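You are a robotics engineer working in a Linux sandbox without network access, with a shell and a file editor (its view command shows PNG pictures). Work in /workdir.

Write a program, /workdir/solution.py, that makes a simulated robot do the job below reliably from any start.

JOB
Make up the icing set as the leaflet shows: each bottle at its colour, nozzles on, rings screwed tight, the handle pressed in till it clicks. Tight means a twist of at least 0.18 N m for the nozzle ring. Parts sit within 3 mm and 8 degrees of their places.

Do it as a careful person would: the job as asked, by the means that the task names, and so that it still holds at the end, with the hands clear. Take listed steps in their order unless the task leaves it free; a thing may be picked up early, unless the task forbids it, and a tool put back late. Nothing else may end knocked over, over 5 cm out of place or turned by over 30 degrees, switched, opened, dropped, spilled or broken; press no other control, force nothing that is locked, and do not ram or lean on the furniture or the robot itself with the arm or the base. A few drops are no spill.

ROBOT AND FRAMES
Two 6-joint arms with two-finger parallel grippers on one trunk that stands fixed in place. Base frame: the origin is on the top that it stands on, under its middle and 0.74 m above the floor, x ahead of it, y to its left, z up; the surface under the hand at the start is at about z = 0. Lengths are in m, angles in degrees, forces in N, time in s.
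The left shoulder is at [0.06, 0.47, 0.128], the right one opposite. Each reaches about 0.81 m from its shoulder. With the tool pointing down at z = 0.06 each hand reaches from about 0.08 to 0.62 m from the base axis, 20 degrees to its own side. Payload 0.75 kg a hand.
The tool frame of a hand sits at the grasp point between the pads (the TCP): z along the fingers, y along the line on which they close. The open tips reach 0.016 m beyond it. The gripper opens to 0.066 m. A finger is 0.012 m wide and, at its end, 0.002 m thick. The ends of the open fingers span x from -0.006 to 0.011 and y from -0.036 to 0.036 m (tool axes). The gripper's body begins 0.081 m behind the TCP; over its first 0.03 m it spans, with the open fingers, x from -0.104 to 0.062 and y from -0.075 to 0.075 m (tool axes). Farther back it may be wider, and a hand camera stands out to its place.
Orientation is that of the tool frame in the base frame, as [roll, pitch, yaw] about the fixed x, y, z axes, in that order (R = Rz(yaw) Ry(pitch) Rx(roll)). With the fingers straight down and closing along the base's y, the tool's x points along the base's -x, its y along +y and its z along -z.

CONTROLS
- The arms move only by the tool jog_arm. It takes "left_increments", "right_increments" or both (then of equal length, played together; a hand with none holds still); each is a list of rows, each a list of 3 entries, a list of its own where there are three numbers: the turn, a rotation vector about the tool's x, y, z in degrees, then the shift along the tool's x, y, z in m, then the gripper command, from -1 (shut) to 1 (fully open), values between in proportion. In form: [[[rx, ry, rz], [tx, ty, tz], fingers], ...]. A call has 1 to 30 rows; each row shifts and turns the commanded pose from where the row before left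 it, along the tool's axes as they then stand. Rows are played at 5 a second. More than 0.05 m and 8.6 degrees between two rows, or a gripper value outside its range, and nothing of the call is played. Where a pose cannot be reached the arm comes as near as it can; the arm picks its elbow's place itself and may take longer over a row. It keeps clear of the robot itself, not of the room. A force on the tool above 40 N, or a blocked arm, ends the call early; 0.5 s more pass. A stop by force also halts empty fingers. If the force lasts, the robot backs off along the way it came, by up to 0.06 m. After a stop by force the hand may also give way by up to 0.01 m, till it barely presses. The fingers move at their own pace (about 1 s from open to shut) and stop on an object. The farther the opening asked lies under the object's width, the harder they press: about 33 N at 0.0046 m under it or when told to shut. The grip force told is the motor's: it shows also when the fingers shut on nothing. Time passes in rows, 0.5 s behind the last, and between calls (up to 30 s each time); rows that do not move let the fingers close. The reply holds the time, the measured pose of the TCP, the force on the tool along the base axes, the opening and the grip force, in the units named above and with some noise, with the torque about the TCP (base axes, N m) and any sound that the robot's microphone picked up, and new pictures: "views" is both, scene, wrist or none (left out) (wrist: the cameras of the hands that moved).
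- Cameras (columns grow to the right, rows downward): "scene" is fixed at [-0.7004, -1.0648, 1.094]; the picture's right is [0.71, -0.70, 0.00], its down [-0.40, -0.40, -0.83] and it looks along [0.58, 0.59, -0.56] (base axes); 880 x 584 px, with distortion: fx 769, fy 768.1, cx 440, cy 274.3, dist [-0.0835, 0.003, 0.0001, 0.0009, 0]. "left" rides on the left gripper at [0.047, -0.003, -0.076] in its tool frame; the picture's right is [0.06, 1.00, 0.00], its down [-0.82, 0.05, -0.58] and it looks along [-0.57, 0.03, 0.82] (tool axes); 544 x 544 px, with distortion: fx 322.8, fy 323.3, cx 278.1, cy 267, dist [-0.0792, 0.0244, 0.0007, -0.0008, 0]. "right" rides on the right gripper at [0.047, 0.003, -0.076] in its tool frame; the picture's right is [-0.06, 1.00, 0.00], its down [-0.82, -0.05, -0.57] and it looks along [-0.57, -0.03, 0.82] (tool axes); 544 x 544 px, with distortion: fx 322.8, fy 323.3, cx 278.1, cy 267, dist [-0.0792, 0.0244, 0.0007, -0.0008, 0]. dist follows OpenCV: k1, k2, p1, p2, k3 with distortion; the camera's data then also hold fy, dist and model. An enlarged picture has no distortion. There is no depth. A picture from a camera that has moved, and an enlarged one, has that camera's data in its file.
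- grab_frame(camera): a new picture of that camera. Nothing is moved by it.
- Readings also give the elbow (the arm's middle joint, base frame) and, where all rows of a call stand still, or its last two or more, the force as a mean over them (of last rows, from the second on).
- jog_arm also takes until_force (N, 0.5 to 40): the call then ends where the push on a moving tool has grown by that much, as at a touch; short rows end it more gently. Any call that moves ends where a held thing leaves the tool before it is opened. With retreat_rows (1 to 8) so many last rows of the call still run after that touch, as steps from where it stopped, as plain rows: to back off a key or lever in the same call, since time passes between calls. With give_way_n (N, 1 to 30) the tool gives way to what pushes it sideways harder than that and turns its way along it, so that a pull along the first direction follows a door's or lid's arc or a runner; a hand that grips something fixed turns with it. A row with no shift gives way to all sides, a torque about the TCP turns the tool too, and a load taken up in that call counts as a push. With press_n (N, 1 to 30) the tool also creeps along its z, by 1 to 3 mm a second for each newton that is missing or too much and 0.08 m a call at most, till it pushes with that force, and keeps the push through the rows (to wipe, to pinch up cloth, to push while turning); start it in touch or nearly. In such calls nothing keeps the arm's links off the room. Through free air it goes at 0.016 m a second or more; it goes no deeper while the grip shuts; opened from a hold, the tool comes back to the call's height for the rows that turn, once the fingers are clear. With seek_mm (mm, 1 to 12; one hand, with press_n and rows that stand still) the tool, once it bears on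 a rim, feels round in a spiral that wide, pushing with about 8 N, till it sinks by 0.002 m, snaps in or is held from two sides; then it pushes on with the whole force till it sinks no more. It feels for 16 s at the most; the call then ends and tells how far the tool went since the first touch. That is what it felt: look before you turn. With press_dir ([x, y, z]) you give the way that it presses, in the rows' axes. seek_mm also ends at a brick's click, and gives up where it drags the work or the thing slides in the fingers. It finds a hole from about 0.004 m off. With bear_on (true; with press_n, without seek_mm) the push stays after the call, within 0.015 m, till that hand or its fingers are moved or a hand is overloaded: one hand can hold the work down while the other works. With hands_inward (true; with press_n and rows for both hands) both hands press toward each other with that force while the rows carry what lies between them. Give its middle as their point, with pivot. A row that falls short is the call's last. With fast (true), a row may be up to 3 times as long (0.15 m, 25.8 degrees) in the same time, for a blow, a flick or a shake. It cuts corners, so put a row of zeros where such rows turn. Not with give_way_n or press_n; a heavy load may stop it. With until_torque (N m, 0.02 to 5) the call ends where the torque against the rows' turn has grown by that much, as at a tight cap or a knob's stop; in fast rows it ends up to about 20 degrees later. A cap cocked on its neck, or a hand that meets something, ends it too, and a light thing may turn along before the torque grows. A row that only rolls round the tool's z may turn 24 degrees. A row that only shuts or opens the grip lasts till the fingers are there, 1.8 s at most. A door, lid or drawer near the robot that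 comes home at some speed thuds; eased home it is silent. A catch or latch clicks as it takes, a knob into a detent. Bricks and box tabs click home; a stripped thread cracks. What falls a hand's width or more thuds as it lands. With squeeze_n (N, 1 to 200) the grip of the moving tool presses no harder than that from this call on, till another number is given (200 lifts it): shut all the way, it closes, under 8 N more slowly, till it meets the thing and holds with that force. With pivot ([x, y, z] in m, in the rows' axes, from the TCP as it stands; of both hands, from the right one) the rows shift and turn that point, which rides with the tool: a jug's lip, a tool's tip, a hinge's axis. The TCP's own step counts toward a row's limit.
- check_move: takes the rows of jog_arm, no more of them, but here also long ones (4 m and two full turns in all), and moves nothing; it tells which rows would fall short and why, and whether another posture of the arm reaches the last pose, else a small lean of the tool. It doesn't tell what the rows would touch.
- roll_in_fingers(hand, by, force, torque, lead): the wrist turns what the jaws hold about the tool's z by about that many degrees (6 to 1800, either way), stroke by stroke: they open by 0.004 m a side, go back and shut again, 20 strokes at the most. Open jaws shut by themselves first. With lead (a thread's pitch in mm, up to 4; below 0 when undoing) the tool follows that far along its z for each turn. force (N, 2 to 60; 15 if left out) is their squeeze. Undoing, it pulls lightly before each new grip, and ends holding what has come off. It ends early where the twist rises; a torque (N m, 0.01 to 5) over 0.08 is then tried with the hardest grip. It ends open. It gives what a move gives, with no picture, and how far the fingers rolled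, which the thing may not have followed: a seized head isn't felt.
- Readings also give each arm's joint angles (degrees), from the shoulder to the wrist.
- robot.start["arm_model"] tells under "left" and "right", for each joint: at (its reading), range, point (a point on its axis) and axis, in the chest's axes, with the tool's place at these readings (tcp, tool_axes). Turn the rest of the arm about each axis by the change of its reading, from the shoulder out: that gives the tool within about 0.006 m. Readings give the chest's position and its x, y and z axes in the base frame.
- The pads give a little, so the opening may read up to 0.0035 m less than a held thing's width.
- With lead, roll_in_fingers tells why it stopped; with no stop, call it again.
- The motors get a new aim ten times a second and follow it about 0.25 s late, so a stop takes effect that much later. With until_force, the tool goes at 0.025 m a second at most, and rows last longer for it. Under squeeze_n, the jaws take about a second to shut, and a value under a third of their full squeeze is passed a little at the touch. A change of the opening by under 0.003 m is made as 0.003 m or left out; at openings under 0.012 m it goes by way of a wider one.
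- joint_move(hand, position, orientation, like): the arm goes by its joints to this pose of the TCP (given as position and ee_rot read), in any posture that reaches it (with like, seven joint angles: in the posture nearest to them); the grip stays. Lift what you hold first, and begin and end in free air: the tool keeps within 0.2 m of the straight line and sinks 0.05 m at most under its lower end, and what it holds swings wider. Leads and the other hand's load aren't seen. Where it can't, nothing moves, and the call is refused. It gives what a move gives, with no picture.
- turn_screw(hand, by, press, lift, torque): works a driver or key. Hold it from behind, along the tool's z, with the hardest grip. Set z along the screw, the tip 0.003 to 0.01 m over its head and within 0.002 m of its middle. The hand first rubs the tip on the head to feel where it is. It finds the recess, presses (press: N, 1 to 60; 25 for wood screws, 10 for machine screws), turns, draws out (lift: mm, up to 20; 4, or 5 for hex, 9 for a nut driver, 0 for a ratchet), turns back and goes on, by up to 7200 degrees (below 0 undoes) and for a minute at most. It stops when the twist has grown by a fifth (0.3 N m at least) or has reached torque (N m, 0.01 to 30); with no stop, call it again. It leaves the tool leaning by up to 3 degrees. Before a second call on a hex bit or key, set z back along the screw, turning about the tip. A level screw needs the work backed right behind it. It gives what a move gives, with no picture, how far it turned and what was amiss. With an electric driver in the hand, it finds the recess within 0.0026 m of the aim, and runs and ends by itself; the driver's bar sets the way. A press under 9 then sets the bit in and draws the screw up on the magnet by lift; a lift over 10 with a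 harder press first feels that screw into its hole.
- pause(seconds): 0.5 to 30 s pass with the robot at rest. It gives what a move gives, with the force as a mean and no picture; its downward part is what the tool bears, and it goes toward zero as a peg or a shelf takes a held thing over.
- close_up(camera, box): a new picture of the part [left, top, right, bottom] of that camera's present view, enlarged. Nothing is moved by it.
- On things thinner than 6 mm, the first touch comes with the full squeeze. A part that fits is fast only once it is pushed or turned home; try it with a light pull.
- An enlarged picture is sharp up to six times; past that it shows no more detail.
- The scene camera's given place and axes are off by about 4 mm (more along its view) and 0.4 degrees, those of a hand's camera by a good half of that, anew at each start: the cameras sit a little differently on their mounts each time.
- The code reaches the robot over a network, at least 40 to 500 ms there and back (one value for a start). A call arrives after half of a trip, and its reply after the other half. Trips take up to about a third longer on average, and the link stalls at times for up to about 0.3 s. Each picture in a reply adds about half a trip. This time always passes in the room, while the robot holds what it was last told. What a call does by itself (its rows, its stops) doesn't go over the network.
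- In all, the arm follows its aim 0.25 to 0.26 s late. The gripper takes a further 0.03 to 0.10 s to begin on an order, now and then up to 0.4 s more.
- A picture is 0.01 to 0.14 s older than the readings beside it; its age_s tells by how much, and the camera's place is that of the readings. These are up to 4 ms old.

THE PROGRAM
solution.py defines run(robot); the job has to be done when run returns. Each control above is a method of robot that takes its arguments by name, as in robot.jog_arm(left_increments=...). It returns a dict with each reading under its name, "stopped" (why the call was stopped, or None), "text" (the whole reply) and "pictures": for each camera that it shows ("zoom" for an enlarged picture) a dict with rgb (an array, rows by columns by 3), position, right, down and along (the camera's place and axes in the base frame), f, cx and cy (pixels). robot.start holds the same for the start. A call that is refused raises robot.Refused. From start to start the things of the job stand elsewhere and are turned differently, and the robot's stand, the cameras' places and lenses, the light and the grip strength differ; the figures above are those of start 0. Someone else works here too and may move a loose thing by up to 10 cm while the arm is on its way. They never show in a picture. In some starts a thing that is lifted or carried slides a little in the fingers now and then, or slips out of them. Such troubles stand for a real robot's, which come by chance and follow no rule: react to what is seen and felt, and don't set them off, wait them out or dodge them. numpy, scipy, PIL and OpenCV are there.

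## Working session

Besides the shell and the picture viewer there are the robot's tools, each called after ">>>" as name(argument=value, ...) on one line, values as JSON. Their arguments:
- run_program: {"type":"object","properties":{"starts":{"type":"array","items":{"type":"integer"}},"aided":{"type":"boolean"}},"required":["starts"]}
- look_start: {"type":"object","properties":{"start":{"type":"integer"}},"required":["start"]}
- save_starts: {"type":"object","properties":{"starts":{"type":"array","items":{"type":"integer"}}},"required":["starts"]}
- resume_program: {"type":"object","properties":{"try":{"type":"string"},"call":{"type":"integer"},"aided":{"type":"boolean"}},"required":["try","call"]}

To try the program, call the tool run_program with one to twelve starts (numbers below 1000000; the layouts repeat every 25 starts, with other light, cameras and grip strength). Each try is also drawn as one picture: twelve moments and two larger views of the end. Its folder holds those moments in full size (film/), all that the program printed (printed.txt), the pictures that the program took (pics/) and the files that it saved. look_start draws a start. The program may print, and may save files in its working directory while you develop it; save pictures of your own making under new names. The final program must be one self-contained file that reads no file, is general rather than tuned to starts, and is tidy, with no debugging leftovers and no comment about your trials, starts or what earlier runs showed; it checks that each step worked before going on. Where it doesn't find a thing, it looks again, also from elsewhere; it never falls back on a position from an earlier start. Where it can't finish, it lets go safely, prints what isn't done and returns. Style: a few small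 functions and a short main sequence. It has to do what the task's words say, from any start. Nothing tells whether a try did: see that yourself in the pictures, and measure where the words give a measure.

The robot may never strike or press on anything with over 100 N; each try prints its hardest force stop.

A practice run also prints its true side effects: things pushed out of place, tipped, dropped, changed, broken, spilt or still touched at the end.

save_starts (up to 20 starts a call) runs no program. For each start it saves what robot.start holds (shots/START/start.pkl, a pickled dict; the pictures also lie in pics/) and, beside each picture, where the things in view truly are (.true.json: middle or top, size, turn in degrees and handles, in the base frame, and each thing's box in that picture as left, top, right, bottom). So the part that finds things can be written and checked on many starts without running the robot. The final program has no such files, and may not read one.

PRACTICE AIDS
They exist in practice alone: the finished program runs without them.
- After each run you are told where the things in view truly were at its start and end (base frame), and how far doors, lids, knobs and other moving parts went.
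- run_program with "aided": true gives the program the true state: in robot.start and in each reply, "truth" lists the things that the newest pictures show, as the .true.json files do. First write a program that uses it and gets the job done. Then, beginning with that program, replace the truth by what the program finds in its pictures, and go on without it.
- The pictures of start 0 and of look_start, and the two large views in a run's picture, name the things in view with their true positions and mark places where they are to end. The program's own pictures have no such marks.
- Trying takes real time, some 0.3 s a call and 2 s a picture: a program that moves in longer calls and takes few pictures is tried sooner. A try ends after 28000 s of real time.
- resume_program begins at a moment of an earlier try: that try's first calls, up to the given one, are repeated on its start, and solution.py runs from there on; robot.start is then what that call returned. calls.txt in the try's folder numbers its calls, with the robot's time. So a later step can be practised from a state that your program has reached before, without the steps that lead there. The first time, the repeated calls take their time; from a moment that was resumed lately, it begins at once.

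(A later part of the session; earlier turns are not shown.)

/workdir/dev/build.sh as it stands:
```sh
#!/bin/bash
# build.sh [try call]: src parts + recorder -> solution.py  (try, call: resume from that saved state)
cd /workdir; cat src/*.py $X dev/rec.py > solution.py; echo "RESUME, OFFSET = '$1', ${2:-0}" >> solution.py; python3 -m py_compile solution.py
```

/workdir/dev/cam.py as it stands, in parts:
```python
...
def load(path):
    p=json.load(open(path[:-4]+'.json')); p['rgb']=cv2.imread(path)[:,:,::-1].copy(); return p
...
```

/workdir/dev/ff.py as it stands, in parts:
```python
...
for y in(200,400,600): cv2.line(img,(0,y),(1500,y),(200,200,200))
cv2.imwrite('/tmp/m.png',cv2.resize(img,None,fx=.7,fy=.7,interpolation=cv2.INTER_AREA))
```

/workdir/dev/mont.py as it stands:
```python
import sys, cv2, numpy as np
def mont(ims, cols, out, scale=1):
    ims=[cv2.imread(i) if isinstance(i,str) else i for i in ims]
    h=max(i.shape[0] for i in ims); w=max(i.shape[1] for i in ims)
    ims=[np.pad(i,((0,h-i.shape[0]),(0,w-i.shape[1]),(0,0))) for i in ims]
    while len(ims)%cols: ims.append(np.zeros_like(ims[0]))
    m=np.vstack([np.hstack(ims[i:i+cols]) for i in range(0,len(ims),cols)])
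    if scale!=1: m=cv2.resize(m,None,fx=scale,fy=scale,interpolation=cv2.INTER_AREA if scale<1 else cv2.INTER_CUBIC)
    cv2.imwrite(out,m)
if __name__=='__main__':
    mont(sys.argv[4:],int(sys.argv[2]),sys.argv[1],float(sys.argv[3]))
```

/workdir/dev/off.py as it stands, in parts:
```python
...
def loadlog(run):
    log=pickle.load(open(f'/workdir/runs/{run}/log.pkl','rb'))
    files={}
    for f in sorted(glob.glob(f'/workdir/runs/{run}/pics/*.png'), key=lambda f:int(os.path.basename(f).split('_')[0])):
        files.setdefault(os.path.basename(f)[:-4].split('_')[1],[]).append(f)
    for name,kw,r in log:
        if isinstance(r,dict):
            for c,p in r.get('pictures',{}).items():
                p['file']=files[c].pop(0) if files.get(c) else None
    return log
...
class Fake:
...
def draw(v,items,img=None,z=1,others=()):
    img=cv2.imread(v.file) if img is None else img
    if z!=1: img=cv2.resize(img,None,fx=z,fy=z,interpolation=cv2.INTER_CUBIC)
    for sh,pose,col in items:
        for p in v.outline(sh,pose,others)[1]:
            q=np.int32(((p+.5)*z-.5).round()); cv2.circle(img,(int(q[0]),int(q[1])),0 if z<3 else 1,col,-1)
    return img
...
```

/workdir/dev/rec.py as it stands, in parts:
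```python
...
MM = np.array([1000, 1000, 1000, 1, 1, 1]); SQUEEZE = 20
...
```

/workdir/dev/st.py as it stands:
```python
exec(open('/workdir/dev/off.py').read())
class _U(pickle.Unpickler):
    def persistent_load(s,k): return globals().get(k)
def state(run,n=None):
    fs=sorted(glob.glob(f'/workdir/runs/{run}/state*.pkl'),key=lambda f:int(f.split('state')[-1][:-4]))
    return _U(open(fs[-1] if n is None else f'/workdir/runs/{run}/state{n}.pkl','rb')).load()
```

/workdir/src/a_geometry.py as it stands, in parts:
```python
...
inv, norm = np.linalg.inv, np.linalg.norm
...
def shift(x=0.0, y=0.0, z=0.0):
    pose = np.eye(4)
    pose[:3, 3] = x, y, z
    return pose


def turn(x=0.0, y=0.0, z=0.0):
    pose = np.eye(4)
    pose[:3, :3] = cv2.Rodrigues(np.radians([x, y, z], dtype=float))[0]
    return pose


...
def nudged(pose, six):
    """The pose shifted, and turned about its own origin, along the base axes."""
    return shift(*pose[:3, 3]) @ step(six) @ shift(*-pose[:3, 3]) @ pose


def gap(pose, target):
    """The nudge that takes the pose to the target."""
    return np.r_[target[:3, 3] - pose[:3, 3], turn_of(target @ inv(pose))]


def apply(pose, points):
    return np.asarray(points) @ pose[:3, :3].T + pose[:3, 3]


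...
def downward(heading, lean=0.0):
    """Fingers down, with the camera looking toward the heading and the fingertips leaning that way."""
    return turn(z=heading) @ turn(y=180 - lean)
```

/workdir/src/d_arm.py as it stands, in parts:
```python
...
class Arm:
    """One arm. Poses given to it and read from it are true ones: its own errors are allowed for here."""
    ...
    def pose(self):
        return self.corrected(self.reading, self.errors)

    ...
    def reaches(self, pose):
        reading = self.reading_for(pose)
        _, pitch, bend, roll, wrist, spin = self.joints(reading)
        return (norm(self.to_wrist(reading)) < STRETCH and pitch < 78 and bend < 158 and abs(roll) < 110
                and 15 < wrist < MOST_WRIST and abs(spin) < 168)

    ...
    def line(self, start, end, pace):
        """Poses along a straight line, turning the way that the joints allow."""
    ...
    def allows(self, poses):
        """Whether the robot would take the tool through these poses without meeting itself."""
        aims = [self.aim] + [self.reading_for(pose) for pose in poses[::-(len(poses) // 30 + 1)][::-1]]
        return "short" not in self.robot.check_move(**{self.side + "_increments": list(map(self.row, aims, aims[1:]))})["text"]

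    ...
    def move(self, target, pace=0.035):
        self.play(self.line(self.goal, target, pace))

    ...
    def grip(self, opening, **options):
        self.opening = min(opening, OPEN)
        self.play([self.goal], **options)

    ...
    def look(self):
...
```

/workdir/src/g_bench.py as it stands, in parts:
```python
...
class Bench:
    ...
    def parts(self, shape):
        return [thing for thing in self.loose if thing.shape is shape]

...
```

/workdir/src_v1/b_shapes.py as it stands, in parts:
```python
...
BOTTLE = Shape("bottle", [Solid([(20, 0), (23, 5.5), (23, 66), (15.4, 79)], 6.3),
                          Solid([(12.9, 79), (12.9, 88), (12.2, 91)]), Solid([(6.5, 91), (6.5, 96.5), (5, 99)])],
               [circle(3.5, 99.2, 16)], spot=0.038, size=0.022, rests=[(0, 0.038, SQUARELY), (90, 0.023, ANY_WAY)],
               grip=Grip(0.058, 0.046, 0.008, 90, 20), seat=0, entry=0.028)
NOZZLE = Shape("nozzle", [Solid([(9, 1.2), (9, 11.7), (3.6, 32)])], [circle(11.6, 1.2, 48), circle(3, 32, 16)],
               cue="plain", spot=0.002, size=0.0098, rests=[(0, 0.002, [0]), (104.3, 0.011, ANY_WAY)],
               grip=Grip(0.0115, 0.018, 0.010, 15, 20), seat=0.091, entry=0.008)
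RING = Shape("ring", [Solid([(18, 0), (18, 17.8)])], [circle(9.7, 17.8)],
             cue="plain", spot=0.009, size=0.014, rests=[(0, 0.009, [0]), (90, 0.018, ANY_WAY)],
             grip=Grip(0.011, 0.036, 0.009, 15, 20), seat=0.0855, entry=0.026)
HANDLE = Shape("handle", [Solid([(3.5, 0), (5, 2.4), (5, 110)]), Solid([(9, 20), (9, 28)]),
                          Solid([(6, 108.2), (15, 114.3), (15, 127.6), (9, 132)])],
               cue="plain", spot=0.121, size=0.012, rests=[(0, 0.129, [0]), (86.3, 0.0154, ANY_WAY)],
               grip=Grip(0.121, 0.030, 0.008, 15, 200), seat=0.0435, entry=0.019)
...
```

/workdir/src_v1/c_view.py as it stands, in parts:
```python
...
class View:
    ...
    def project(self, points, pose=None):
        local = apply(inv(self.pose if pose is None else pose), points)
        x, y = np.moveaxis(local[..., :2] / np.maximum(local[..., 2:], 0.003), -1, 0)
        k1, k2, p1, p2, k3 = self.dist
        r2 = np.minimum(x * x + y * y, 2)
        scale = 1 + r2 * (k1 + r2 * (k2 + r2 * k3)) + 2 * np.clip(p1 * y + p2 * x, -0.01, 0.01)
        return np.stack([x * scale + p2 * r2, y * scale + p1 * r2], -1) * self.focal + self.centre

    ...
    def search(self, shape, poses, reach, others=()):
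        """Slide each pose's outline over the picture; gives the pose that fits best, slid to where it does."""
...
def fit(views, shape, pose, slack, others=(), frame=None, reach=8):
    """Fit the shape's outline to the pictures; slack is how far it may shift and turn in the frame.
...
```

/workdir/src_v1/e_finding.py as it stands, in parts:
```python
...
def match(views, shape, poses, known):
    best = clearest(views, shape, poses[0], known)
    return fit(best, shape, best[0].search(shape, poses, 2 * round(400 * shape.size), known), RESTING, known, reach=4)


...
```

```bash
cd /workdir && for s in 3 8; do echo "== $s"; awk '/TAKE/{p=($0~/nozzle/)} p' runs/024_start$s/notes.txt | grep -v "settle\|travel\|STATE\|carry\|caddy\|find" | cut -c1-150 | head -44; done
```

```text
== 3
[199] TAKE nozzle left 0 0.00609
[205]  measure nozzle 0.705 [ 0.7 -0.7 -0.1 -0.1  0.  -0.3] true-est [2.3 0.2 0.7] tilt 0/0 yaw -9.0 z 0.016
[210]  width 17.6 8.2
[212]  in hand 0.643 [ 0.9 -0.  -0.3  0.1  1.2 -0. ] 16.9 true-est [ 2.8 -0.1  0.1] tilt 0/1 yaw -10.0 z 0.066
[221]  in hand 0.571 [-0.2 -0.  -0.3 -0.1 -0.1  0. ] 16.9 true-est [3.6 1.  0.4] tilt 1/0 yaw 69.0 z 0.157
[227]  in hand 0.549 [ 0.2 -0.1 -0.2 -0.2 -0.5 -0. ] 16.9 true-est [3.1 1.2 0. ] tilt 1/0 yaw 69.0 z 0.13
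[228]  lower 5.61 [ 1.   0.1  2.  -0.1  0.2  0. ] [-0.7, 3.6, 1.8]
[229]  lower -2 [ 0.2  0.9 -1.3  0.   0.2 -0.1] [1.9, -3.9, 7.9]
[230]  in hand 0.565 [ 1.5  0.5 -0.6 -0.2  2.9  0. ] 16.9 true-est [ 3.4  0.5 -0.9] tilt 0/3 yaw 69.0 z 0.118
[233]  measure nozzle 0.727 [-0.5 -0.8 -0.9 -0.8  0.1 -0. ] true-est [3.2 0.8 0.8] tilt 0/1 yaw 69.0 z 0.119
[237] TAKE nozzle left 0 0.00633
[244]  measure nozzle 0.768 [ 0.8 -0.8  0.   0.  -0.1 -0.6] true-est [ 2.4 -0.2  0.6] tilt 0/0 yaw 25.0 z 0.016
[247]  width 16.9 18.2
[249]  in hand 0.695 [ 0.5 -0.3 -2.   0.  -0.2 -0. ] 16.9 true-est [ 2.6 -0.1 -1.7] tilt 0/0 yaw 26.0 z 0.065
[255]  in hand 0.699 [ 0.6  0.3 -0.7  0.1 -0.1  0. ] 16.9 true-est [ 3.9 -0.5 -2. ] tilt 0/0 yaw 31.0 z 0.157
[258]  in hand 0.654 [-0.  -0.2 -0.1 -0.  -1.6 -0. ] 16.9 true-est [ 3.3 -0.2 -1.5] tilt 1/2 yaw 31.0 z 0.13
[259]  lower 5.55 [ 1.  -0.  -0.4 -0.1 -0.2  0. ] [-3.6, 12.8, -1.3]
[260]  lower -2 [-0.   0.8 -2.   0.   0.1  0.1] [1.1, -7.4, 12.4]
[261]  in hand 0.59 [-0.4  0.1 -0.7  0.1 -0.9  0. ] 16.7 true-est [ 3.4  0.2 -1.9] tilt 0/1 yaw 31.0 z 0.118
[264]  measure nozzle 0.747 [ 0.2 -0.7 -0.9 -0.2  0.4  0. ] true-est [3.2 0.8 0.7] tilt 0/0 yaw 26.0 z 0.119
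[267] TAKE nozzle left 0 0.00622
[273]  measure nozzle 0.659 [-0.9 -0.  -0.  -0.  -0.  -0.1] true-est [2.8 0.5 0.8] tilt 0/0 yaw 66.0 z 0.016
[278]  width 17.6 5.3
[280]  in hand 0.615 [ 0.5  0.1 -0.7 -0.   0.9 -0. ] 16.7 true-est [2.7 0.3 0.4] tilt 0/1 yaw 64.0 z 0.065
[290]  in hand 0.649 [ 0.3 -0.2 -2.7 -0.1 -2.   0. ] 16.7 true-est [ 4.4  1.  -3.4] tilt 1/2 yaw 159.0 z 0.157
[293]  in hand 0.563 [ 5.6  1.1 10.2  0.1 50.2 -0.1] 16.7 true-est [-1.3 -2.6 11.7] tilt 2/50 yaw 159.0 z 0.127
[296]  in hand 0.66 [-0.2  0.4  0.2  0.   0.9 -0.2] 16.7 true-est [-9.6 -5.6  3.9] tilt 48/1 yaw 147.0 z 0.136
[297]  lower 5.64 [-0.7  0.4 -1.1  0.2 -0.1 -0.1] [0.7, -0.5, 3.1]
[298]  lower -2 [-0.3  0.7 -0.5  0.4 -0.   0.2] [-0.6, -1.9, 4.8]
[299]  in hand 0.699 [ 0.4  0.3 -0.3 -0.1 -1.2 -0. ] 16.7 true-est [-9.4 -5.9  4.5] tilt 49/1 yaw 147.0 z 0.122
[302]  measure nozzle 0.344 [-2.8 -4.1  0.  -2.2  0.3  0. ] true-est [-33.1  -8.2 -71.2] tilt 105/2 yaw -1.0 z 0.048
[302] TROUBLE the nozzle is not where it should be
[348]   seat nozzle 0.387 [-0.3 -1.2  0.7 -0.3 -2.2 -0. ]
[348]   seat nozzle 0.708 [ 0.2 -0.3 -0.3  0.3  1.9  0.2]
[348]   seat nozzle 0.79 [ 0.4  0.5 -0.4  0.9  1.9 -0. ]
[348]   seat yellow bottle 0.697 [ 0.2 -0.6  0.1 -0.3 -0.5  0.1]
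[348]   seat green bottle 0.776 [-0.   0.7  1.   0.7 -0.3  0.8]
[348]   seat pink bottle 0.823 [ 1.   0.3  0.5  0.7 -0.  -0.4]
[348]   seat blue bottle 0.899 [ 0.   0.1  0.9 -0.1 -0.6 -0.2]
[348] STOCK [('leaflet', [576.0, 114.0, 135.0], 1), ('ring', [165.0, -115.0, 10.0], 0), ('ring', [169.0, -175.0, 9.0], 0), ('ring', [124.0, -306.0, 10
[350] TAKE nozzle left 0 0.00622
[354]  measure nozzle 0.101 [-3.1 -4.9 -0.   0.  -0.   0. ] true-est [-70.3 -57.9  -0.4] tilt 0/0 yaw -56.0 z 0.016
[354] TROUBLE the nozzle is not where it should be
[400]   seat nozzle 0.73 [ 0.5  0.3  0.8  2.3 -0.2  0.2]
== 8
[273] TAKE nozzle left 20 0.00466
[278]  measure nozzle 0.799 [-0.4 -0.5  0.2  0.  -0.   0.1] true-est [-0.3  0.1  0.4] tilt 0/0 yaw -80.0 z 0.016
[281]  width 17 15.7
[283]  in hand 0.695 [-1.5  0.  -0.5  0.2 -0.1 -0.1] 16.8 true-est [-0.9 -0.7 -0.5] tilt 0/1 yaw -78.0 z 0.066
[292]  in hand 0.61 [ 0.6 -0.1 -0.2 -0.1  0.1  0. ] 16.8 true-est [-1.9 -1.1 -1. ] tilt 1/0 yaw -78.0 z 0.156
[296]  in hand 0.654 [-0.3  0.2  0.4  0.  -0.  -0. ] 16.8 true-est [-2.  -0.8 -0.1] tilt 1/0 yaw -78.0 z 0.132
[297]  lower 5.37 [-0.2  1.2 -2.3  0.3 -0.  -0. ] [11.2, -21.3, 2.6]
[298]  lower -2 [ 0.2  0.1 -1.9  0.5  0.2  0. ] [7.7, -16.3, 6.2]
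[299]  in hand 0.6 [ 2.1  0.4 -0.7  0.   4.6 -0. ] 16.8 true-est [-1.9 -2.6  0. ] tilt 1/4 yaw -78.0 z 0.119
[302]  measure nozzle 0.785 [-0.2 -0.3 -0.6  0.7  0.5 -0. ] true-est [-1.2 -1.3  0.5] tilt 0/1 yaw -78.0 z 0.119
[310] TAKE nozzle left 10 0.00564
[315]  measure nozzle 0.788 [ 0.7 -0.6  0.  -0.   0.1  0.1] true-est [-0.5 -0.4 -0. ] tilt 0/0 yaw 83.0 z 0.016
[319]  width 17 17.8
[321]  in hand 0.696 [-0.6  0.3 -2.5  0.2 -1.1 -0. ] 17 true-est [-0.2 -1.5 -0.8] tilt 0/1 yaw 83.0 z 0.065
[326]  in hand 0.591 [ 7.7 -0.4 -0.6  0.  40.1  0. ] 17 true-est [-2.5 -0.   3.1] tilt 1/40 yaw 112.0 z 0.156
[329]  in hand 0.602 [-0.4 -0.2  0.7 -0.   0.3  0. ] 17 true-est [-4.8  1.9  1.6] tilt 39/0 yaw 105.0 z 0.135
[330]  lower 5.44 [-0.9  1.6 -4.   0.3  0.1  0.2] [-1.3, -1.9, 5.5]
[331]  lower -2 [ -1.3   2.7 -10.5   0.9   0.6   0.4] [-0.7, -1.4, 10.6]
[332]  in hand 0.716 [-1.2 -0.2 -1.9 -0.  -1.4  0.1] 16.8 true-est [-3.7  1.3  0.2] tilt 34/2 yaw 103.0 z 0.13
[334]  in hand 0.667 [ 0.4  0.2 -0.   0.1 -0.6 -0.1] 16.8 true-est [-3.2  0.2  0.7] tilt 33/2 yaw 103.0 z 0.155
[338]  in hand 0.686 [ 1.7  0.3 -2.3  0.1 -0.3 -0.1] 16.8 true-est [-0.8 -1.   0.5] tilt 31/0 yaw 104.0 z 0.133
[340]  in hand 0.659 [ 0.4 -0.  -0.3  0.1  1.  -0.1] 16.8 true-est [-0.6 -0.9  0.1] tilt 31/1 yaw 104.0 z 0.132
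[341]  lower 5.5 [-1.8  1.  -5.2  0.5  0.3  0. ] [-0.2, -0.8, 8.4]
[342]  lower -2 [ -2.3   2.6 -11.8   1.    1.2   0.3] [-1.7, -1.5, 14.6]
[343]  in hand 0.754 [ 0.2 -0.1 -1.3  0.   1.  -0. ] 16.8 true-est [ 0.5 -1.4  0.2] tilt 31/1 yaw 102.0 z 0.13
[345]  in hand 0.635 [ 0.1  0.  -0.2  0.  -0.7 -0. ] 16.8 true-est [ 0.8 -2.  -0.3] tilt 30/0 yaw 103.0 z 0.15
[348]  in hand 0.685 [ 0.9  0.3 -0.4  0.  -0.4 -0. ] 16.8 true-est [ 1.8 -3.   0.4] tilt 30/0 yaw 103.0 z 0.133
[349]  lower 5.28 [-0.4  0.8 -5.2  0.3  0.7  0.2] [-0.9, 11.4, 6.1]
[350]  lower -2 [ -0.9   1.7 -12.2   0.7   0.9   0.3] [-2.3, 2.8, 12.2]
[351]  in hand 0.667 [ 0.3 -0.2 -0.9 -0.   0.1 -0. ] 16.8 true-est [ 2.5 -3.2  0.3] tilt 31/1 yaw 102.0 z 0.13
[352] TROUBLE the nozzle does not go into its seat
[354] SET DOWN [360. 150.   0.] 1
[359]  in hand 0.694 [-0.8 -0.3  1.6 -0.1  0.9  0.1] 16.8 true-est [-1.2 -3.5  0.1] tilt 29/1 yaw 28.0 z 0.063
[362]  lower -2 [-1.3  0.8 -5.1  0.7 -0.  -0. ] [-3.0, 2.3, 12.5]
[363]  lower -5 [-1.6  1.1 -8.   1.  -0.1 -0.1] [-4.5, 4.8, 16.4]
[364]  in hand 0.81 [-1.1  0.4 -1.5  0.2 -2.6 -0.2] 16.8 true-est [-1.4 -4.9 -0.9] tilt 31/4 yaw 27.0 z 0.02
[410]   seat nozzle 0.381 [-0.6 -1.   2.1  3.4 -1.   0. ]
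[410]   seat nozzle 0.71 [-0.2  0.3  0.3  0.7  1.6 -0.1]
[410]   seat green bottle 0.803 [-0.1 -0.2  0.6  0.1 -0.2  0.1]
[410]   seat pink bottle 0.854 [-0.1 -0.7  1.6 -0.1 -0.5 -0.1]
[410]   seat yellow bottle 0.765 [-0.1 -0.7  1.1  0.1 -0.5 -0. ]
[410]   seat blue bottle 0.903 [ 0.2 -0.4  0.  -0.3 -0.5 -0.1]
[410] STOCK [('leaflet', [637.0, -55.0, 135.0], 1), ('ring', [255.0, -193.0, 9.0], 0), ('ring', [331.0, -210.0, 10.0], 0), ('ring', [114.0, -197.0, 10
[416] TAKE nozzle left 10 0.00563
```

```bash
cd /workdir && cat > dev/crop.py <<'E'
# crop.py cols zoom x0 y0 x1 y1 run:call ...
exec(open('/workdir/dev/off.py').read())
cols,z,x0,y0,x1,y1=sys.argv[1:7]; ims=[]; logs={}
for a in sys.argv[7:]:
    run,c=a.split(':'); log=logs.setdefault(run,None) or loadlog(run); logs[run]=log
    for p in log[int(c)][2]['pictures'].values():
        im=cv2.imread(p['file'])[int(y0):int(y1),int(x0):int(x1)]; im=cv2.resize(im,None,fx=float(z),fy=float(z),interpolation=cv2.INTER_CUBIC); cv2.putText(im,a[4:],(5,20),0,.6,(0,0,255),2); ims.append(im)
mont(ims,int(cols),'/tmp/m.png',1)
E
python3 dev/crop.py 4 2.4 200 150 360 310 024_start3:212 024_start3:227 024_start3:290 024_start3:293 024_start8:321 024_start8:326 024_start8:296 024_start8:299
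```

```text
(no output)
```

View /tmp/m.png

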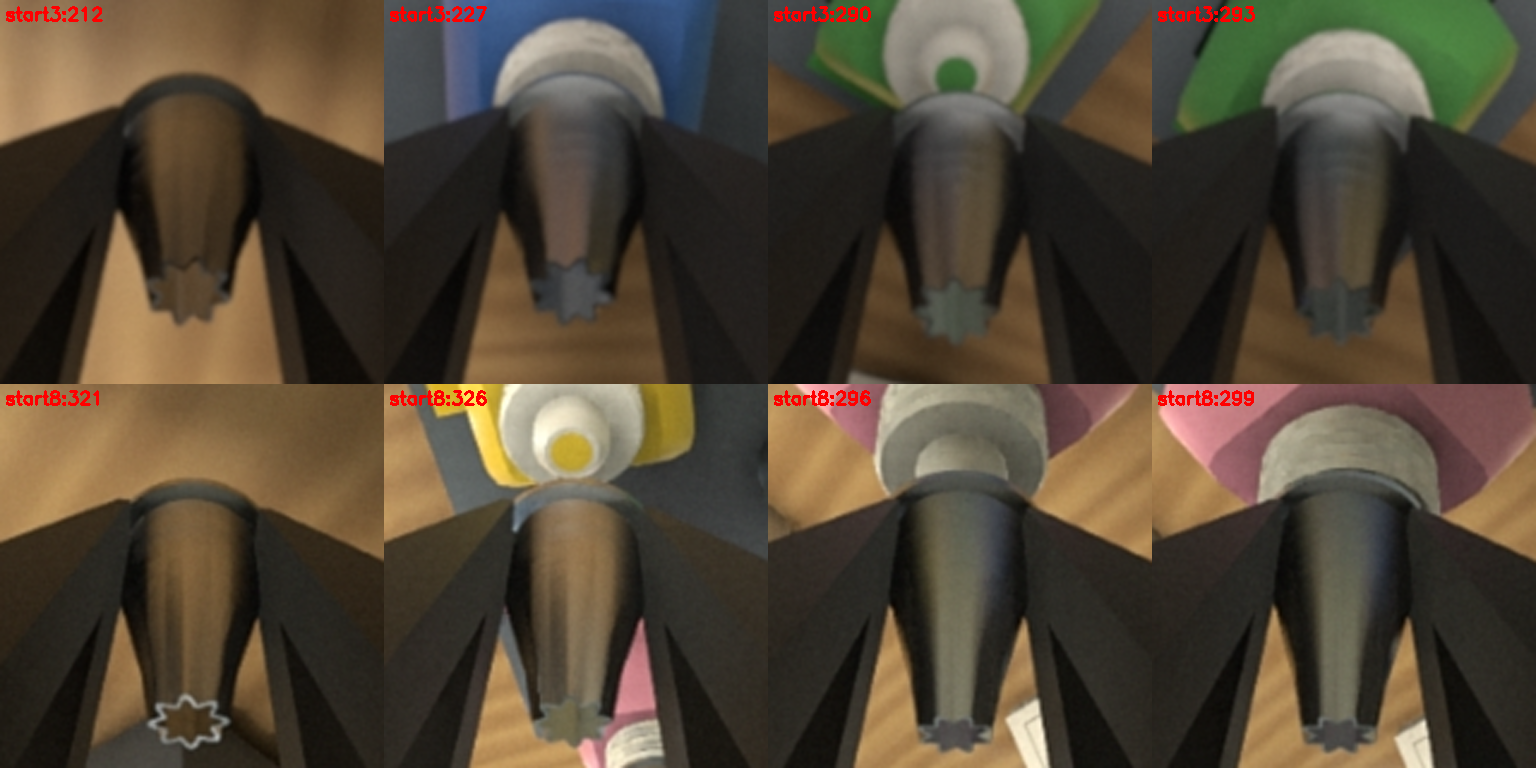

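```bash
cd /workdir && cat > dev/hand.py <<'E'
"""dataset of in-hand looks: holds(run) -> list of dict(shape, arm, held, calls, lowered)"""
exec(open('/workdir/dev/st.py').read())
import re
Arm.anchor=lambda s:None
SH=dict(bottle=BOTTLE,nozzle=NOZZLE,ring=RING,handle=HANDLE)
def setreply(R,arm,c):
    for i in range(c,-1,-1):
        r=R.log[i][2]
        if isinstance(r,dict) and arm.side+'_position' in r and R.log[i][0]!='grab_frame': arm.reply=r; return
def viewat(R,arm,c):
    setreply(R,arm,c); arm.robot=R; R.next=R.log[c][2]; v=arm.look(); v.file=R.next['pictures'][arm.side]['file']; v.call=c; return v
def holds(run):
    R=Fake(run); out=[]; cur=None
    for l in open(f'/workdir/runs/{run}/notes.txt'):
        m=re.match(r'\[(\d+)\] +(.*)',l)
        if not m: continue
        c,t=int(m[1]),m[2]
        if t.startswith('STATE'): b=state(run,c); cur=None
        elif t.startswith('TAKE'):
            w=t.split(); sh=[SH[x] for x in w if x in SH][0]; arm=[a for a in b.arms if a.side in w][0]; cur=dict(R=R,run=run,shape=sh,arm=arm,calls=[],lowered=[],bench=b); low=False
        elif cur and t.startswith('measure') and 'part' not in cur:
            setreply(R,arm,c); p=min(b.parts(sh),key=lambda p:norm((p.middle-arm.pose[:3,3])[:2]))
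            g=np.array(t.split('[')[1].split(']')[0].split(),float)/MM; p.pose=nudged(p.pose,g); cur['part']=p
        elif cur and t.startswith('width') and 'held' not in cur:
            setreply(R,arm,c); h=inv(arm.pose)@cur['part'].pose; h[1,3]-=apply(h,[0,0,sh.grip.height])[1]; cur['held']=h; out.append(cur)
        elif cur and t.startswith('lower'): low=True
        elif cur and t.startswith('in hand'): cur['calls'].append(c); cur['lowered'].append(low)
    return out
RUNS=[f'024_start{s}' for s in (1,2,3,6,7,8,9,10,23)]
E
cat > dev/c1.py <<'E'
exec(open('/workdir/dev/hand.py').read())
ims=[]
for run in RUNS:
    for h in holds(run):
        if h['shape'] is NOZZLE and h['calls'] and len(ims)<40:
            arm=h['arm']; v=viewat(h['R'],arm,h['calls'][0]); im=draw(v,[(NOZZLE,arm.pose@h['held'],(0,255,0))],z=4)
            c=v.project(apply(arm.pose@h['held'],NOZZLE.middle)).astype(int)*4; ims.append(im[c[1]-250:c[1]+250,c[0]-150:c[0]+150])
mont(ims[::3][:10],5,'/tmp/m.png',1)
E
python3 dev/c1.py
```

```text
(no output)
```

View /tmp/m.png

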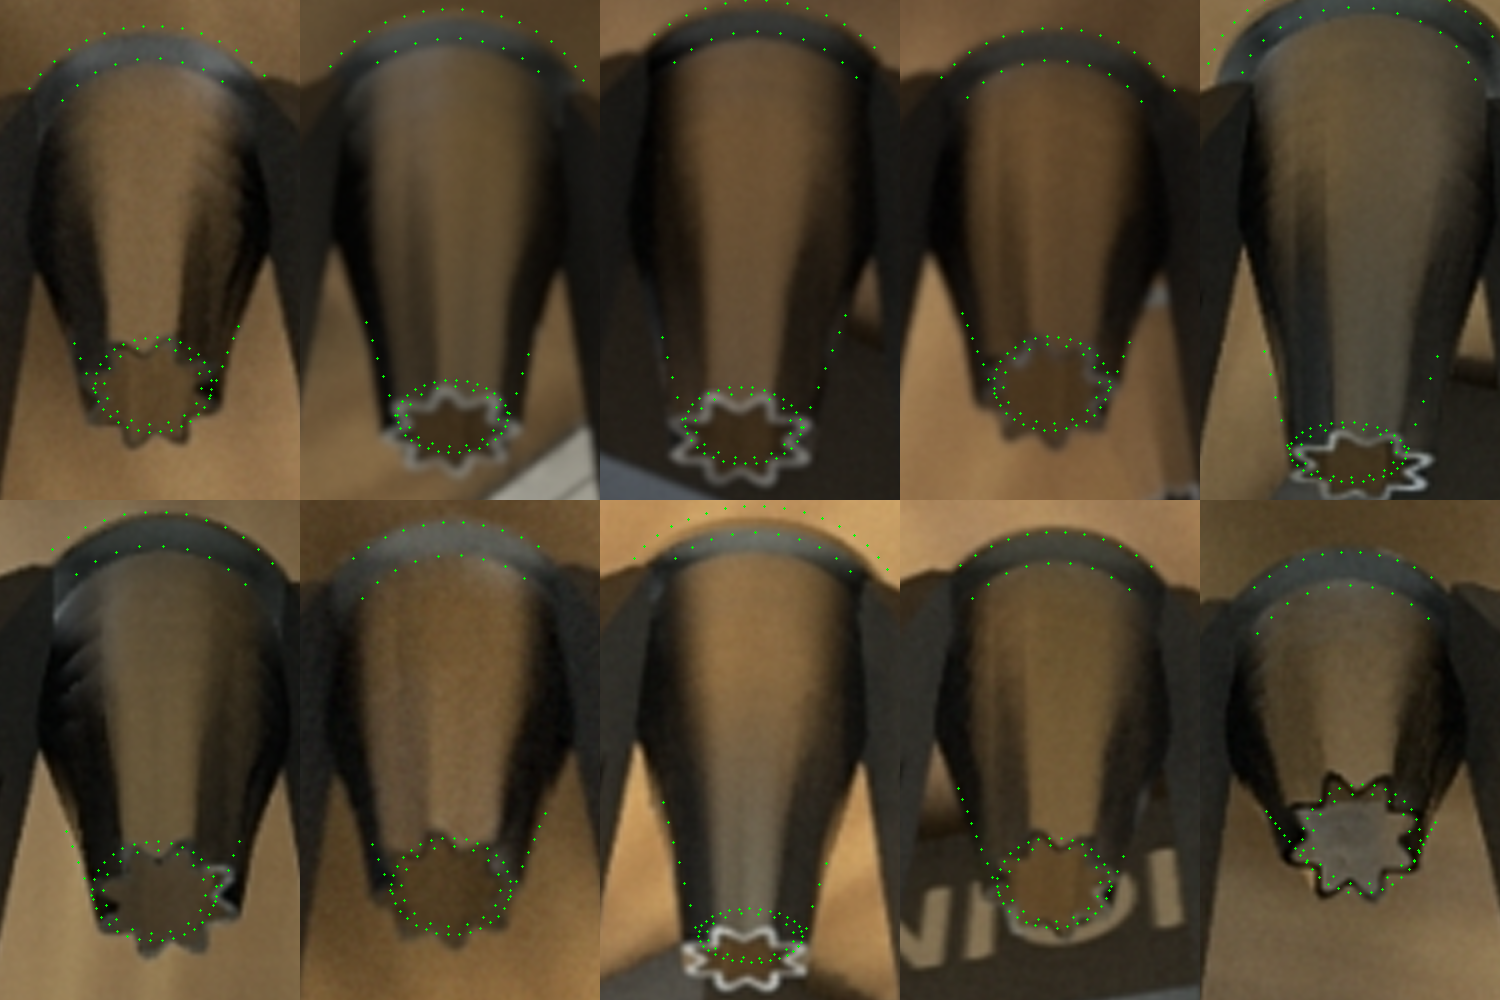

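```bash
cd /workdir && cat > dev/c2.py <<'E'
exec(open('/workdir/dev/hand.py').read())
def lih(arm,view,shape,held,S):
    pads,was=arm.pose@shift(z=shape.grip.depth),arm.pose@held
    pose,quality=fit([view],shape,was,S,frame=pads); qs=[quality]; how=0
    for k,swings in enumerate((range(-8, 9, 4), range(-48, 49, 4))):
        if quality<(.85,.6)[k]:
            guesses=[shift(z=-slide)@pads@turn(y=swing)@inv(pads)@was for slide,swing in product(np.arange(-.006,shape.radius,.002),swings)]
            p,q=fit([view],shape,view.search(shape,guesses,4),S,frame=pads); qs.append(q)
            if q>quality+.15: pose,quality,how=p,q,k+1
    return inv(arm.pose)@pose,quality,qs,how
H=[h for run in RUNS for h in holds(run)]
for name in sys.argv[1].split(','):
  for S in ([.002,.0005,.002,.5,3,.5],[.0006,.0005,.0006,.3,1,.3],[.0003,.0003,.0003,.2,.5,.2]):
    rows=[];odd=[]
    for h in H:
        if h['shape'].name!=name: continue
        held=h['held']; arm=h['arm']
        for c,low in zip(h['calls'],h['lowered']):
            v=viewat(h['R'],arm,c); held,q,qs,how=lih(arm,v,h['shape'],held,np.array(S))
            g=gap(np.eye(4),inv(h['held'])@held)*MM
            if how or q<.45: odd.append((h['run'][9:],c,low,np.round(qs,2).tolist(),how,round(g[2]),round(norm(g[3:5]))))
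            elif not low: rows.append([norm(g[:2]),g[2],norm(g[3:5]),q*100])
    print(name,S,len(rows)); print(np.percentile(rows,[0,10,50,90,100],axis=0).T.round(1).tolist()); print(odd)
E
python3 dev/c2.py nozzle,ring
```

```text
nozzle [0.002, 0.0005, 0.002, 0.5, 3, 0.5] 114
[[0.1, 0.2, 0.5, 1.2, 2.0], [-0.5, 0.2, 1.2, 3.0, 4.1], [0.1, 0.2, 0.7, 1.5, 3.3], [52.4, 58.3, 66.5, 73.4, 81.7]]
[('8', 332, True, [0.56, 0.52, 0.72], 2, 4, 38)]
nozzle [0.0006, 0.0005, 0.0006, 0.3, 1, 0.3] 113
[[0.0, 0.2, 0.4, 0.7, 1.1], [-0.1, 0.1, 0.3, 0.7, 1.5], [0.0, 0.2, 0.9, 1.2, 2.6], [52.4, 57.8, 66.7, 72.8, 79.1]]
[('1', 301, False, [0.56, 0.73], 1, 1, 1), ('8', 332, True, [0.45, 0.49, 0.71], 2, 3, 37)]
nozzle [0.0003, 0.0003, 0.0003, 0.2, 0.5, 0.2] 112
[[0.1, 0.1, 0.3, 0.6, 1.2], [-0.3, 0.0, 0.2, 0.5, 1.3], [0.0, 0.1, 0.3, 0.8, 3.5], [46.9, 56.1, 64.5, 71.6, 82.4]]
[('2', 262, False, [0.48, 0.77], 1, 0, 3), ('8', 332, True, [0.44, 0.46, 0.46], 0, 2, 1), ('8', 343, True, [0.57, 0.5, 0.76], 2, 2, 37), ('10', 227, False, [0.48, 0.64], 1, 0, 4), ('10', 394, True, [0.58, 0.75], 1, -4, 4), ('23', 396, True, [0.48, 0.68], 1, 4, 4)]
ring [0.002, 0.0005, 0.002, 0.5, 3, 0.5] 96
[[0.1, 0.2, 0.4, 0.7, 1.1], [-5.4, -0.9, -0.4, 0.1, 0.6], [0.0, 0.1, 0.3, 0.6, 2.6], [76.3, 85.9, 93.6, 97.9, 100.0]]
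[]
ring [0.0006, 0.0005, 0.0006, 0.3, 1, 0.3] 95
[[0.0, 0.2, 0.4, 0.6, 1.2], [-5.1, -0.8, -0.4, 0.1, 0.4], [0.0, 0.1, 0.2, 0.5, 2.5], [77.3, 85.7, 93.5, 97.4, 99.0]]
[('6', 625, False, [0.72, 0.91], 1, -4, 2)]
ring [0.0003, 0.0003, 0.0003, 0.2, 0.5, 0.2] 94
[[0.0, 0.2, 0.3, 0.6, 1.9], [-2.6, -0.5, -0.2, 0.1, 0.4], [0.0, 0.0, 0.1, 0.4, 0.5], [48.9, 84.4, 92.2, 96.8, 99.0]]
[('6', 625, False, [0.32, 0.6, 0.6], 1, -2, 0), ('6', 633, True, [0.57, 0.81], 1, -5, 4), ('7', 429, False, [0.29, 0.69], 1, -2, 4)]
```

```bash
cd /workdir && python3 dev/c2.py bottle,handle
```

```text
bottle [0.002, 0.0005, 0.002, 0.5, 3, 0.5] 113
[[0.1, 0.3, 0.6, 1.4, 2.2], [-4.5, -2.2, -1.4, -0.0, 0.6], [0.1, 0.2, 0.5, 1.5, 2.1], [59.4, 69.4, 80.3, 84.5, 88.7]]
[]
bottle [0.0006, 0.0005, 0.0006, 0.3, 1, 0.3] 113
[[0.1, 0.3, 0.6, 1.3, 2.2], [-4.4, -2.1, -1.3, -0.0, 0.6], [0.0, 0.2, 0.4, 1.5, 2.1], [57.2, 68.4, 80.6, 84.5, 88.7]]
[]
bottle [0.0003, 0.0003, 0.0003, 0.2, 0.5, 0.2] 111
[[0.1, 0.3, 0.6, 1.3, 1.9], [-4.2, -1.8, -1.0, 0.1, 0.7], [0.0, 0.1, 0.3, 1.0, 1.8], [52.5, 65.3, 77.1, 84.3, 89.5]]
[('6', 175, False, [0.52, 0.79], 1, -4, 1), ('7', 186, False, [0.49, 0.82], 1, -4, 2)]
handle [0.002, 0.0005, 0.002, 0.5, 3, 0.5] 20
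[[0.3, 0.4, 0.6, 1.9, 2.9], [-1.7, -0.6, -0.2, 0.4, 1.1], [0.1, 0.2, 0.4, 1.2, 1.3], [75.0, 81.5, 88.3, 97.4, 100.0]]
[]
handle [0.0006, 0.0005, 0.0006, 0.3, 1, 0.3] 20
[[0.3, 0.4, 0.7, 1.4, 2.4], [-1.7, -0.5, -0.2, 0.3, 0.6], [0.1, 0.2, 0.3, 0.8, 1.1], [74.8, 80.6, 88.3, 96.6, 100.0]]
[]
handle [0.0003, 0.0003, 0.0003, 0.2, 0.5, 0.2] 20
[[0.2, 0.3, 0.5, 1.0, 1.4], [-1.2, -0.6, -0.2, 0.2, 0.4], [0.0, 0.1, 0.3, 0.4, 0.4], [69.3, 75.7, 87.6, 97.3, 100.0]]
[]
```

```bash
cd /workdir && cat dev/scr.py; python3 dev/scr.py 024_start1 024_start2 024_start6 024_start7 024_start8 024_start9 024_start10 024_start23 | cut -c1-260
```

```text
import sys,re
for run in sys.argv[1:]:
    out=''; on=False
    for l in open(f'/workdir/runs/{run}/notes.txt'):
        w=l.split()
        if w[1]=='SCREW': out+=f'\n{run[-2:]} {w[0]}{w[2][0]}{w[3]}/{float(w[4]):.0f} '; on=True
        elif w[1]=='STATE': on=False
        elif not on: continue
        elif w[1]=='width': out+='|'
        elif w[1]=='free': out+='f '
        elif w[1]=='twist': out+=f'{float(w[2])*100:.0f} '
        elif w[1]=='SAID' and 'row' in l: out+=('OUT' if 'left the tool' in l else 'S')+re.search(r'row (\d+)',l)[1]+': '
        elif w[1]=='turned': out+=f'={w[2]} '
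        elif w[1]=='ring': out+='@'+w[3]
    print(re.sub(r'(OUT\d+: )(-?\d+ )+',r'\1',out.strip()).replace('|f =316 ','F'))
t1 [474]r336/0 FFF|S9: -1 4 24 40 =144 |3 12 20 29 @91.7
t1 [541]r336/0 FFF|S9: -2 2 28 44 =144 |1 24 48 @91.3
t1 [611]r336/0 FFF|S8: -1 9 30 =144 |2 23 28 30 @91.5
t1 [682]r336/0 FFF|S8: -3 19 33 =144 |6 23 40 @91.5
t2 [481]l336/0 FFF|S8: -1 11 30 =144 |1 17 33 @91.3
t2 [552]l336/0 FFF|S8: -5 10 32 =144 |4 31 @91.4
t2 [623]r336/0 FFF|S9: -1 4 26 41 =144 |4 25 45 @91.4
t2 [696]r336/0 FFF|S9: -4 5 21 44 =144 |4 16 46 @91.3
t6 [702]l336/0 FFF|S8: 2 5 36 =144 |1 18 8 13 21 29 @91.8
t6 [775]l336/0 FFF|S9: -5 2 17 41 =144 |-2 22 27 11 14 24 30 @91.1
t6 [856]r336/0 |S30: -3 4 5 4 4 6 3 2 =120 FFF|OUT24: =108 |OUT20: =92 |OUT21: =96 |OUT16: =76 
t6 [1072]r336/0 |OUT15: =72 |OUT12: =60 |OUT13: =60 |S4: -1 23 50 =4 |2 12 50 @92.1
t6 [1177]r336/0 FFF|S10: -3 4 17 34 =152 |1 22 32 @91.7
t7 [469]l336/0 FFF|S9: -2 4 23 41 =148 |-2 20 37 @91.2
t7 [543]l336/0 FFF|S8: 3 11 33 =144 |0 21 38 @91.5
t7 [615]r336/0 FFF|S8: -3 11 32 =144 |5 23 41 @91.9
t7 [683]r336/0 FFF|S8: 1 4 34 =144 |3 18 21 26 34 @91.9
t8 [654]l336/0 FFF|S4: -0 2 5 7 6 6 3 6 =20 |S4: -3 3 22 42 =124 |1 10 38 @91.7
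t8 [751]l336/0 FFF|S7: -5 7 17 19 19 21 7 20 =148 |OUT17: =80 |OUT20: =92 |OUT20: =92 |OUT30: =132 
t8 [963]l336/0 |OUT30: =132 |S4: 1 8 24 31 =4 |-0 25 48 @91.5
t8 [1017]r336/0 FFF|S9: 3 10 32 =148 |4 17 25 36 @91.7
t8 [1090]r336/0 FFF|S10: -5 -1 27 44 =152 |-3 24 45 @92.3
t9 [467]r336/0 FFF|S8: -1 6 25 18 22 27 32 =152 |-1 10 28 39 @91.4
t9 [548]r336/0 FFF|S8: 2 12 35 =144 |-6 18 28 40 @91.2
t9 [617]r336/0 FFF|S8: -3 8 33 =144 |-0 12 31 @91.3
t9 [686]r336/0 FFF|S9: 1 20 36 =148 |-2 27 30 @91.2
10 [530]l336/0 FFF|S9: 2 4 28 42 =144 |-3 28 40 @91
10 [601]l336/0 FFF|S9: -3 -3 12 43 =144 |3 18 39 @91.5
10 [672]r336/0 FFF|S9: -1 3 26 40 =144 |-2 18 41 @91.2
10 [745]r336/0 FFF|S9: -1 6 34 =148 |-0 24 34 @91.1
23 [545]l336/0 F|S17: -5 1 7 4 4 5 6 8 =72 FF|S3: -9 -1 -0 OUT2: 
23 [669]l336/0 |OUT1: =132 |S4: -5 8 35 =4 |0 24 41 @90.8
23 [725]l336/0 FFF|S9: -1 13 28 35 =148 |8 19 37 @91
23 [798]r336/0 FFF|S9: -3 4 22 35 =144 |4 26 44 @91.9
23 [868]r336/0 FFF|S9: -4 11 31 =148 |0 29 @91.6
```

```bash
cd /workdir && grep -h "twist\|width\|SCREW" runs/024_start6/notes.txt | awk '{n=substr($1,2)+0} n>=750 && n<=856' | cut -c1-100; echo; grep -h "twist\|width\|SCREW" runs/024_start8/notes.txt | awk '{n=substr($1,2)+0} n>=790 && n<=830' | cut -c1-100; for s in 1 2 6 7 8 9 10 23; do echo -n "$s: "; grep -A400 SCREW runs/024_start$s/notes.txt | grep width | head -5 | awk '{printf "%s/%s ", $3,$4}'; echo; done; python3 dev/moved.py 024_start6 024_start8 024_start9 | cut -c1-200
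```

```text
[750]  twist 0.019 [ 0.  0.  0.  0.  0. -0.] 35
[752]  twist 0.054 [-0.2  0.3 -0.1  0.1  0.1 -0.7] 35
[754]  twist 0.355 [-0.2  0.3 -0.1  0.1  0.1 -2.4] 35
[760]  width 35 31.6
[761]  twist 0.014 [ 0.2 -0.9 -2.2  0.2  0.  -0.1] 35
[763]  twist 0.176 [-0.4  0.  -2.4  0.3  0.2 -1.1] 35
[765]  twist 0.082 [-0.6  0.3 -2.4  0.4  0.2 -0.6] 34.3
[767]  twist 0.133 [-0.4  0.2 -2.4  0.3  0.2 -1. ] 34.3
[769]  twist 0.207 [-0.2  0.  -2.4  0.3  0.2 -1.5] 34.3
[771]  twist 0.292 [-0.1 -0.2 -2.4  0.3  0.2 -1.9] 34
[775] SCREW left 336 0
[784]  width 34 32.2
[796]  width 35 32.3
[809]  width 34 32.1
[822]  width 35 32.1
[825]  twist -0.0497 [ 0.  0.  0. -0.  0.  0.] 35
[827]  twist 0.0186 [ 0.2 -0.1 -0.  -0.1  0.1 -0.3] 35
[829]  twist 0.173 [-0.2 -0.1 -0.2  0.1 -0.1 -1.5] 35
[831]  twist 0.411 [-0.2  0.1 -0.4  0.  -0.  -2.4] 35
[839]  width 35 31.9
[840]  twist -0.0204 [ 0.1 -0.   0.3 -0.  -0.2 -0.2] 35
[842]  twist 0.218 [ 0.   0.1  0.3  0.1 -0.1 -1.5] 35
[844]  twist 0.272 [-0.1  0.   0.3  0.1 -0.1 -1.6] 34.7
[846]  twist 0.113 [-0.1 -0.   0.1  0.1 -0.1 -0.8] 34.3
[848]  twist 0.139 [ 0.   0.1  0.1 -0.1 -0.  -1.1] 34.3
[850]  twist 0.244 [ 0.   0.5  0.   0.1  0.  -1.8] 34.3
[852]  twist 0.299 [-0.1  0.4  0.   0.1 -0.1 -2.2] 34
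[856] SCREW right 336 8.54e-07

[799]  width 35.1 30.1
[802]  twist -0.0502 [ 0.  0.  0. -0. -0. -0.] 35.1
[804]  twist 0.0662 [-0.2 -0.1  0.  -0.   0.1 -0.4] 35.1
[806]  twist 0.171 [-0.5  0.3 -2.  -0.   0.1 -1.2] 35.1
[808]  twist 0.193 [-1.   0.7 -2.1  0.1  0.2 -1.7] 35.1
[810]  twist 0.189 [-1.4  1.3 -1.5  0.4  0.2 -1.3] 34.9
[812]  twist 0.211 [-1.   1.  -1.4  0.3  0.2 -1.3] 34.7
[814]  twist 0.0743 [-0.6  0.7 -0.8  0.2  0.1 -0.5] 34.2
[816]  twist 0.2 [-0.6  0.6 -0.7  0.2  0.1 -1.5] 34.2
[826]  width 34 30
[828]  twist -0.0232 [ 0.  0.  0. -0. -0. -0.] 0
[830]  twist 0.0193 [-0.4  1.4 -5.6  0.9  0.3 -0.1] 0
1: 34.6/32.6 34.6/32.8 34.8/33 34.7/33.1 35/33.3 
2: 34.8/32.8 34.8/33.1 34.4/33.1 34.8/32.9 34/32.6 
6: 34/31.2 35/32 34/32.4 35/32.1 35/31.6 
7: 34.2/33.3 35/32.8 34.1/33.1 35/33 35/32.8 
8: 35.3/29.9 34.2/29.5 35.3/30.1 34/30.2 34.9/29.9 
9: 34.8/26 35/26 34.6/26.1 35/25.8 34.2/26.4 
10: 34.3/32.5 35.1/32.9 34.3/33 35.1/33.4 35.1/33.1 
23: 34.2/30.7 35.1/31.4 34.2/31.1 35.1/30.5 34.2/31.2 
024_start6
   [109] DROP at [0.3155, -0.2976, 0.1164] None
   [117] pink icing bottle [0.308, -0.293, 0.049] tilt 0
   [932] DROP at [0.3534, -0.0714, 0.1175] None
   [957] DROP at [0.3566, -0.0691, 0.1167] None
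   [981] DROP at [0.3564, -0.0688, 0.1163] None
   [1006] DROP at [0.3572, -0.0681, 0.1162] None
   [1083] DROP at [0.3567, -0.0678, 0.1177] None
   [1107] DROP at [0.356, -0.0664, 0.1186] None
   [1132] DROP at [0.3555, -0.0674, 0.1179] None
024_start8
   [149] DROP at [0.386, -0.2065, 0.1329] None
   [157] pink icing bottle [0.469, -0.357, 0.023] tilt 90
   [372] star nozzle [0.355, 0.124, 0.016] tilt 0
   [827] DROP at [0.243, 0.0446, 0.1152] None
   [850] DROP at [0.2466, 0.0461, 0.1198] None
   [874] DROP at [0.2456, 0.0488, 0.1166] None
   [898] DROP at [0.2419, 0.054, 0.1199] None
   [971] DROP at [0.2416, 0.0538, 0.1199] None
024_start9
```

```bash
cd /workdir && grep -h "TROUBLE\|TAKE nozzle\|travel -\|fell" runs/024_start6/notes.txt | cut -c1-120 | head -30; cat > dev/c3.py <<'E'
exec(open('/workdir/dev/off.py').read())
import re, collections
seen=collections.Counter(); ex={}
for run in sorted(os.listdir('/workdir/runs')):
    if not os.path.exists(f'/workdir/runs/{run}/log.pkl'): continue
    for i,(n,kw,r) in enumerate(pickle.load(open(f'/workdir/runs/{run}/log.pkl','rb'))):
        if n=='check_move' and isinstance(r,dict):
            k=re.sub(r'-?[\d.]+','#',r['text']); k=re.sub(r'(#, )+','',k)[:400]; seen[k]+=1; ex[k]=(run,i,r['text'][:600])
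for k,c in seen.most_common(8): print(c,ex[k])
E
python3 dev/c3.py
```

```text
[109] TROUBLE stopped in row 5 (right hand): the held thing left the tool; the commanded pose is now the measured one
[261] TAKE nozzle left 20 0.00571
[300] TAKE nozzle left 10 0.00603
[329] TAKE nozzle left 0 0.00672
[344]   travel -0.0185 0.0194 0.34 0.1
[370]   travel -1 0.0189 0.34 0.1
[370] TROUBLE the left arm finds no way
[437] TAKE nozzle left 0 0.00672
[462] TAKE nozzle left 0 0.00657
[474]   travel -0.00913 0.0191 0.34 0.1
[475] TROUBLE the left arm fell short
[524] TAKE nozzle left 0 0.00657
[552]   travel -0.0106 0.0186 0.34 0.1
[1024] TROUBLE a ring does not come tight
[1289] TROUBLE the handle is not where it should beTraceback (most recent call last):
  File "/workdir/dev/c3.py", line 6, in <module>
    for i,(n,kw,r) in enumerate(pickle.load(open(f'/workdir/runs/{run}/log.pkl','rb'))):
          ^^^^^^^^
ValueError: not enough values to unpack (expected 3, got 2)
```

```bash
cd /workdir && sed -i "s/sorted(os.listdir('\/workdir\/runs'))/[r for r in sorted(os.listdir('\/workdir\/runs')) if r>='020']/" dev/c3.py && python3 dev/c3.py | cut -c1-700
```

```text
1647 ('024_start9', 821, 'every row is in reach')
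60 ('024_start6', 549, "left hand would fall short: row 4, 5, 6, 7, 8, 9, 10, 11, 12, 13, 14, 15 (row 4: the arm would meet the robot's body; short by 0.027 m and 2.0 degrees; another posture of the arm reaches the last pose)")
8 ('024_start8', 309, 'right hand would fall short: row 16, 17, 18, 19, 20, 21, 22, 23, 25, 26, 27, 28, 29 (row 16: the arm would meet the other arm; short by 0.018 m and 1.0 degrees; another posture of the arm reaches the last pose)')
4 ('024_start23', 513, "right hand would fall short: row 20, 21 (row 20: the arm would meet the robot's body; short by 0.027 m and 0.0 degrees; no clear posture reaches the last pose from here; it does with the tool turned by [-29.0, -7.0, 1.0] degrees about the base axes)")
4 ('024_start6', 1252, "left hand would fall short: row 25 (row 25: the arm would meet the robot's body; short by 0.033 m and 3.0 degrees; no clear posture reaches the last pose from here; it does with the tool turned by [13.0, -4.0, 6.0] degrees about the base axes)")
3 ('024_start23', 208, 'left hand would fall short: row 14, 15, 16, 17, 18, 19, 20, 21, 22 (row 14: the arm would meet the other arm; short by 0.007 m and 1.0 degrees; another posture of the arm reaches the last pose)')
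2 ('024_start8', 266, 'right hand would fall short: row 9, 10, 11, 12, 13, 14, 15 (row 9: the arm would meet the other arm; short by 0.034 m and 5.0 degrees; no clear posture reaches the last pose from here; it does with the tool turned by [1.0, -13.0, -7.0] degrees about the base axes)')
```

```bash
cd /workdir && cat > dev/x_8.py <<'E'
def run(robot):
    import re, pickle
    arm = Arm(robot, "left"); other = Arm(robot, "right"); other.move(other.rest); out = []
    for z, b, h in product((.02, .07, .12, .17, .22, .3), (-30, 0, 30, 60, 90), range(0, 360, 45)):
        poses = [turn(z=b) @ shift(r, 0, z) @ turn(z=-b) @ downward(h) for r in np.arange(.27, -.001, -.01)]
        if not arm.reaches(poses[10]): continue
        mid = arm.line(arm.goal, poses[0], 1); mid = [mid[len(mid) // 3], mid[2 * len(mid) // 3]]
        aims = [arm.aim] + mid + poses
        t = robot.check_move(left_increments=list(map(arm.row, aims, aims[1:])))["text"]
        out.append((z, b, h, t))
    pickle.dump(out, open("probe.pkl", "wb"))
E
X=dev/x_8.py dev/build.sh
```

```text
(no output)
```

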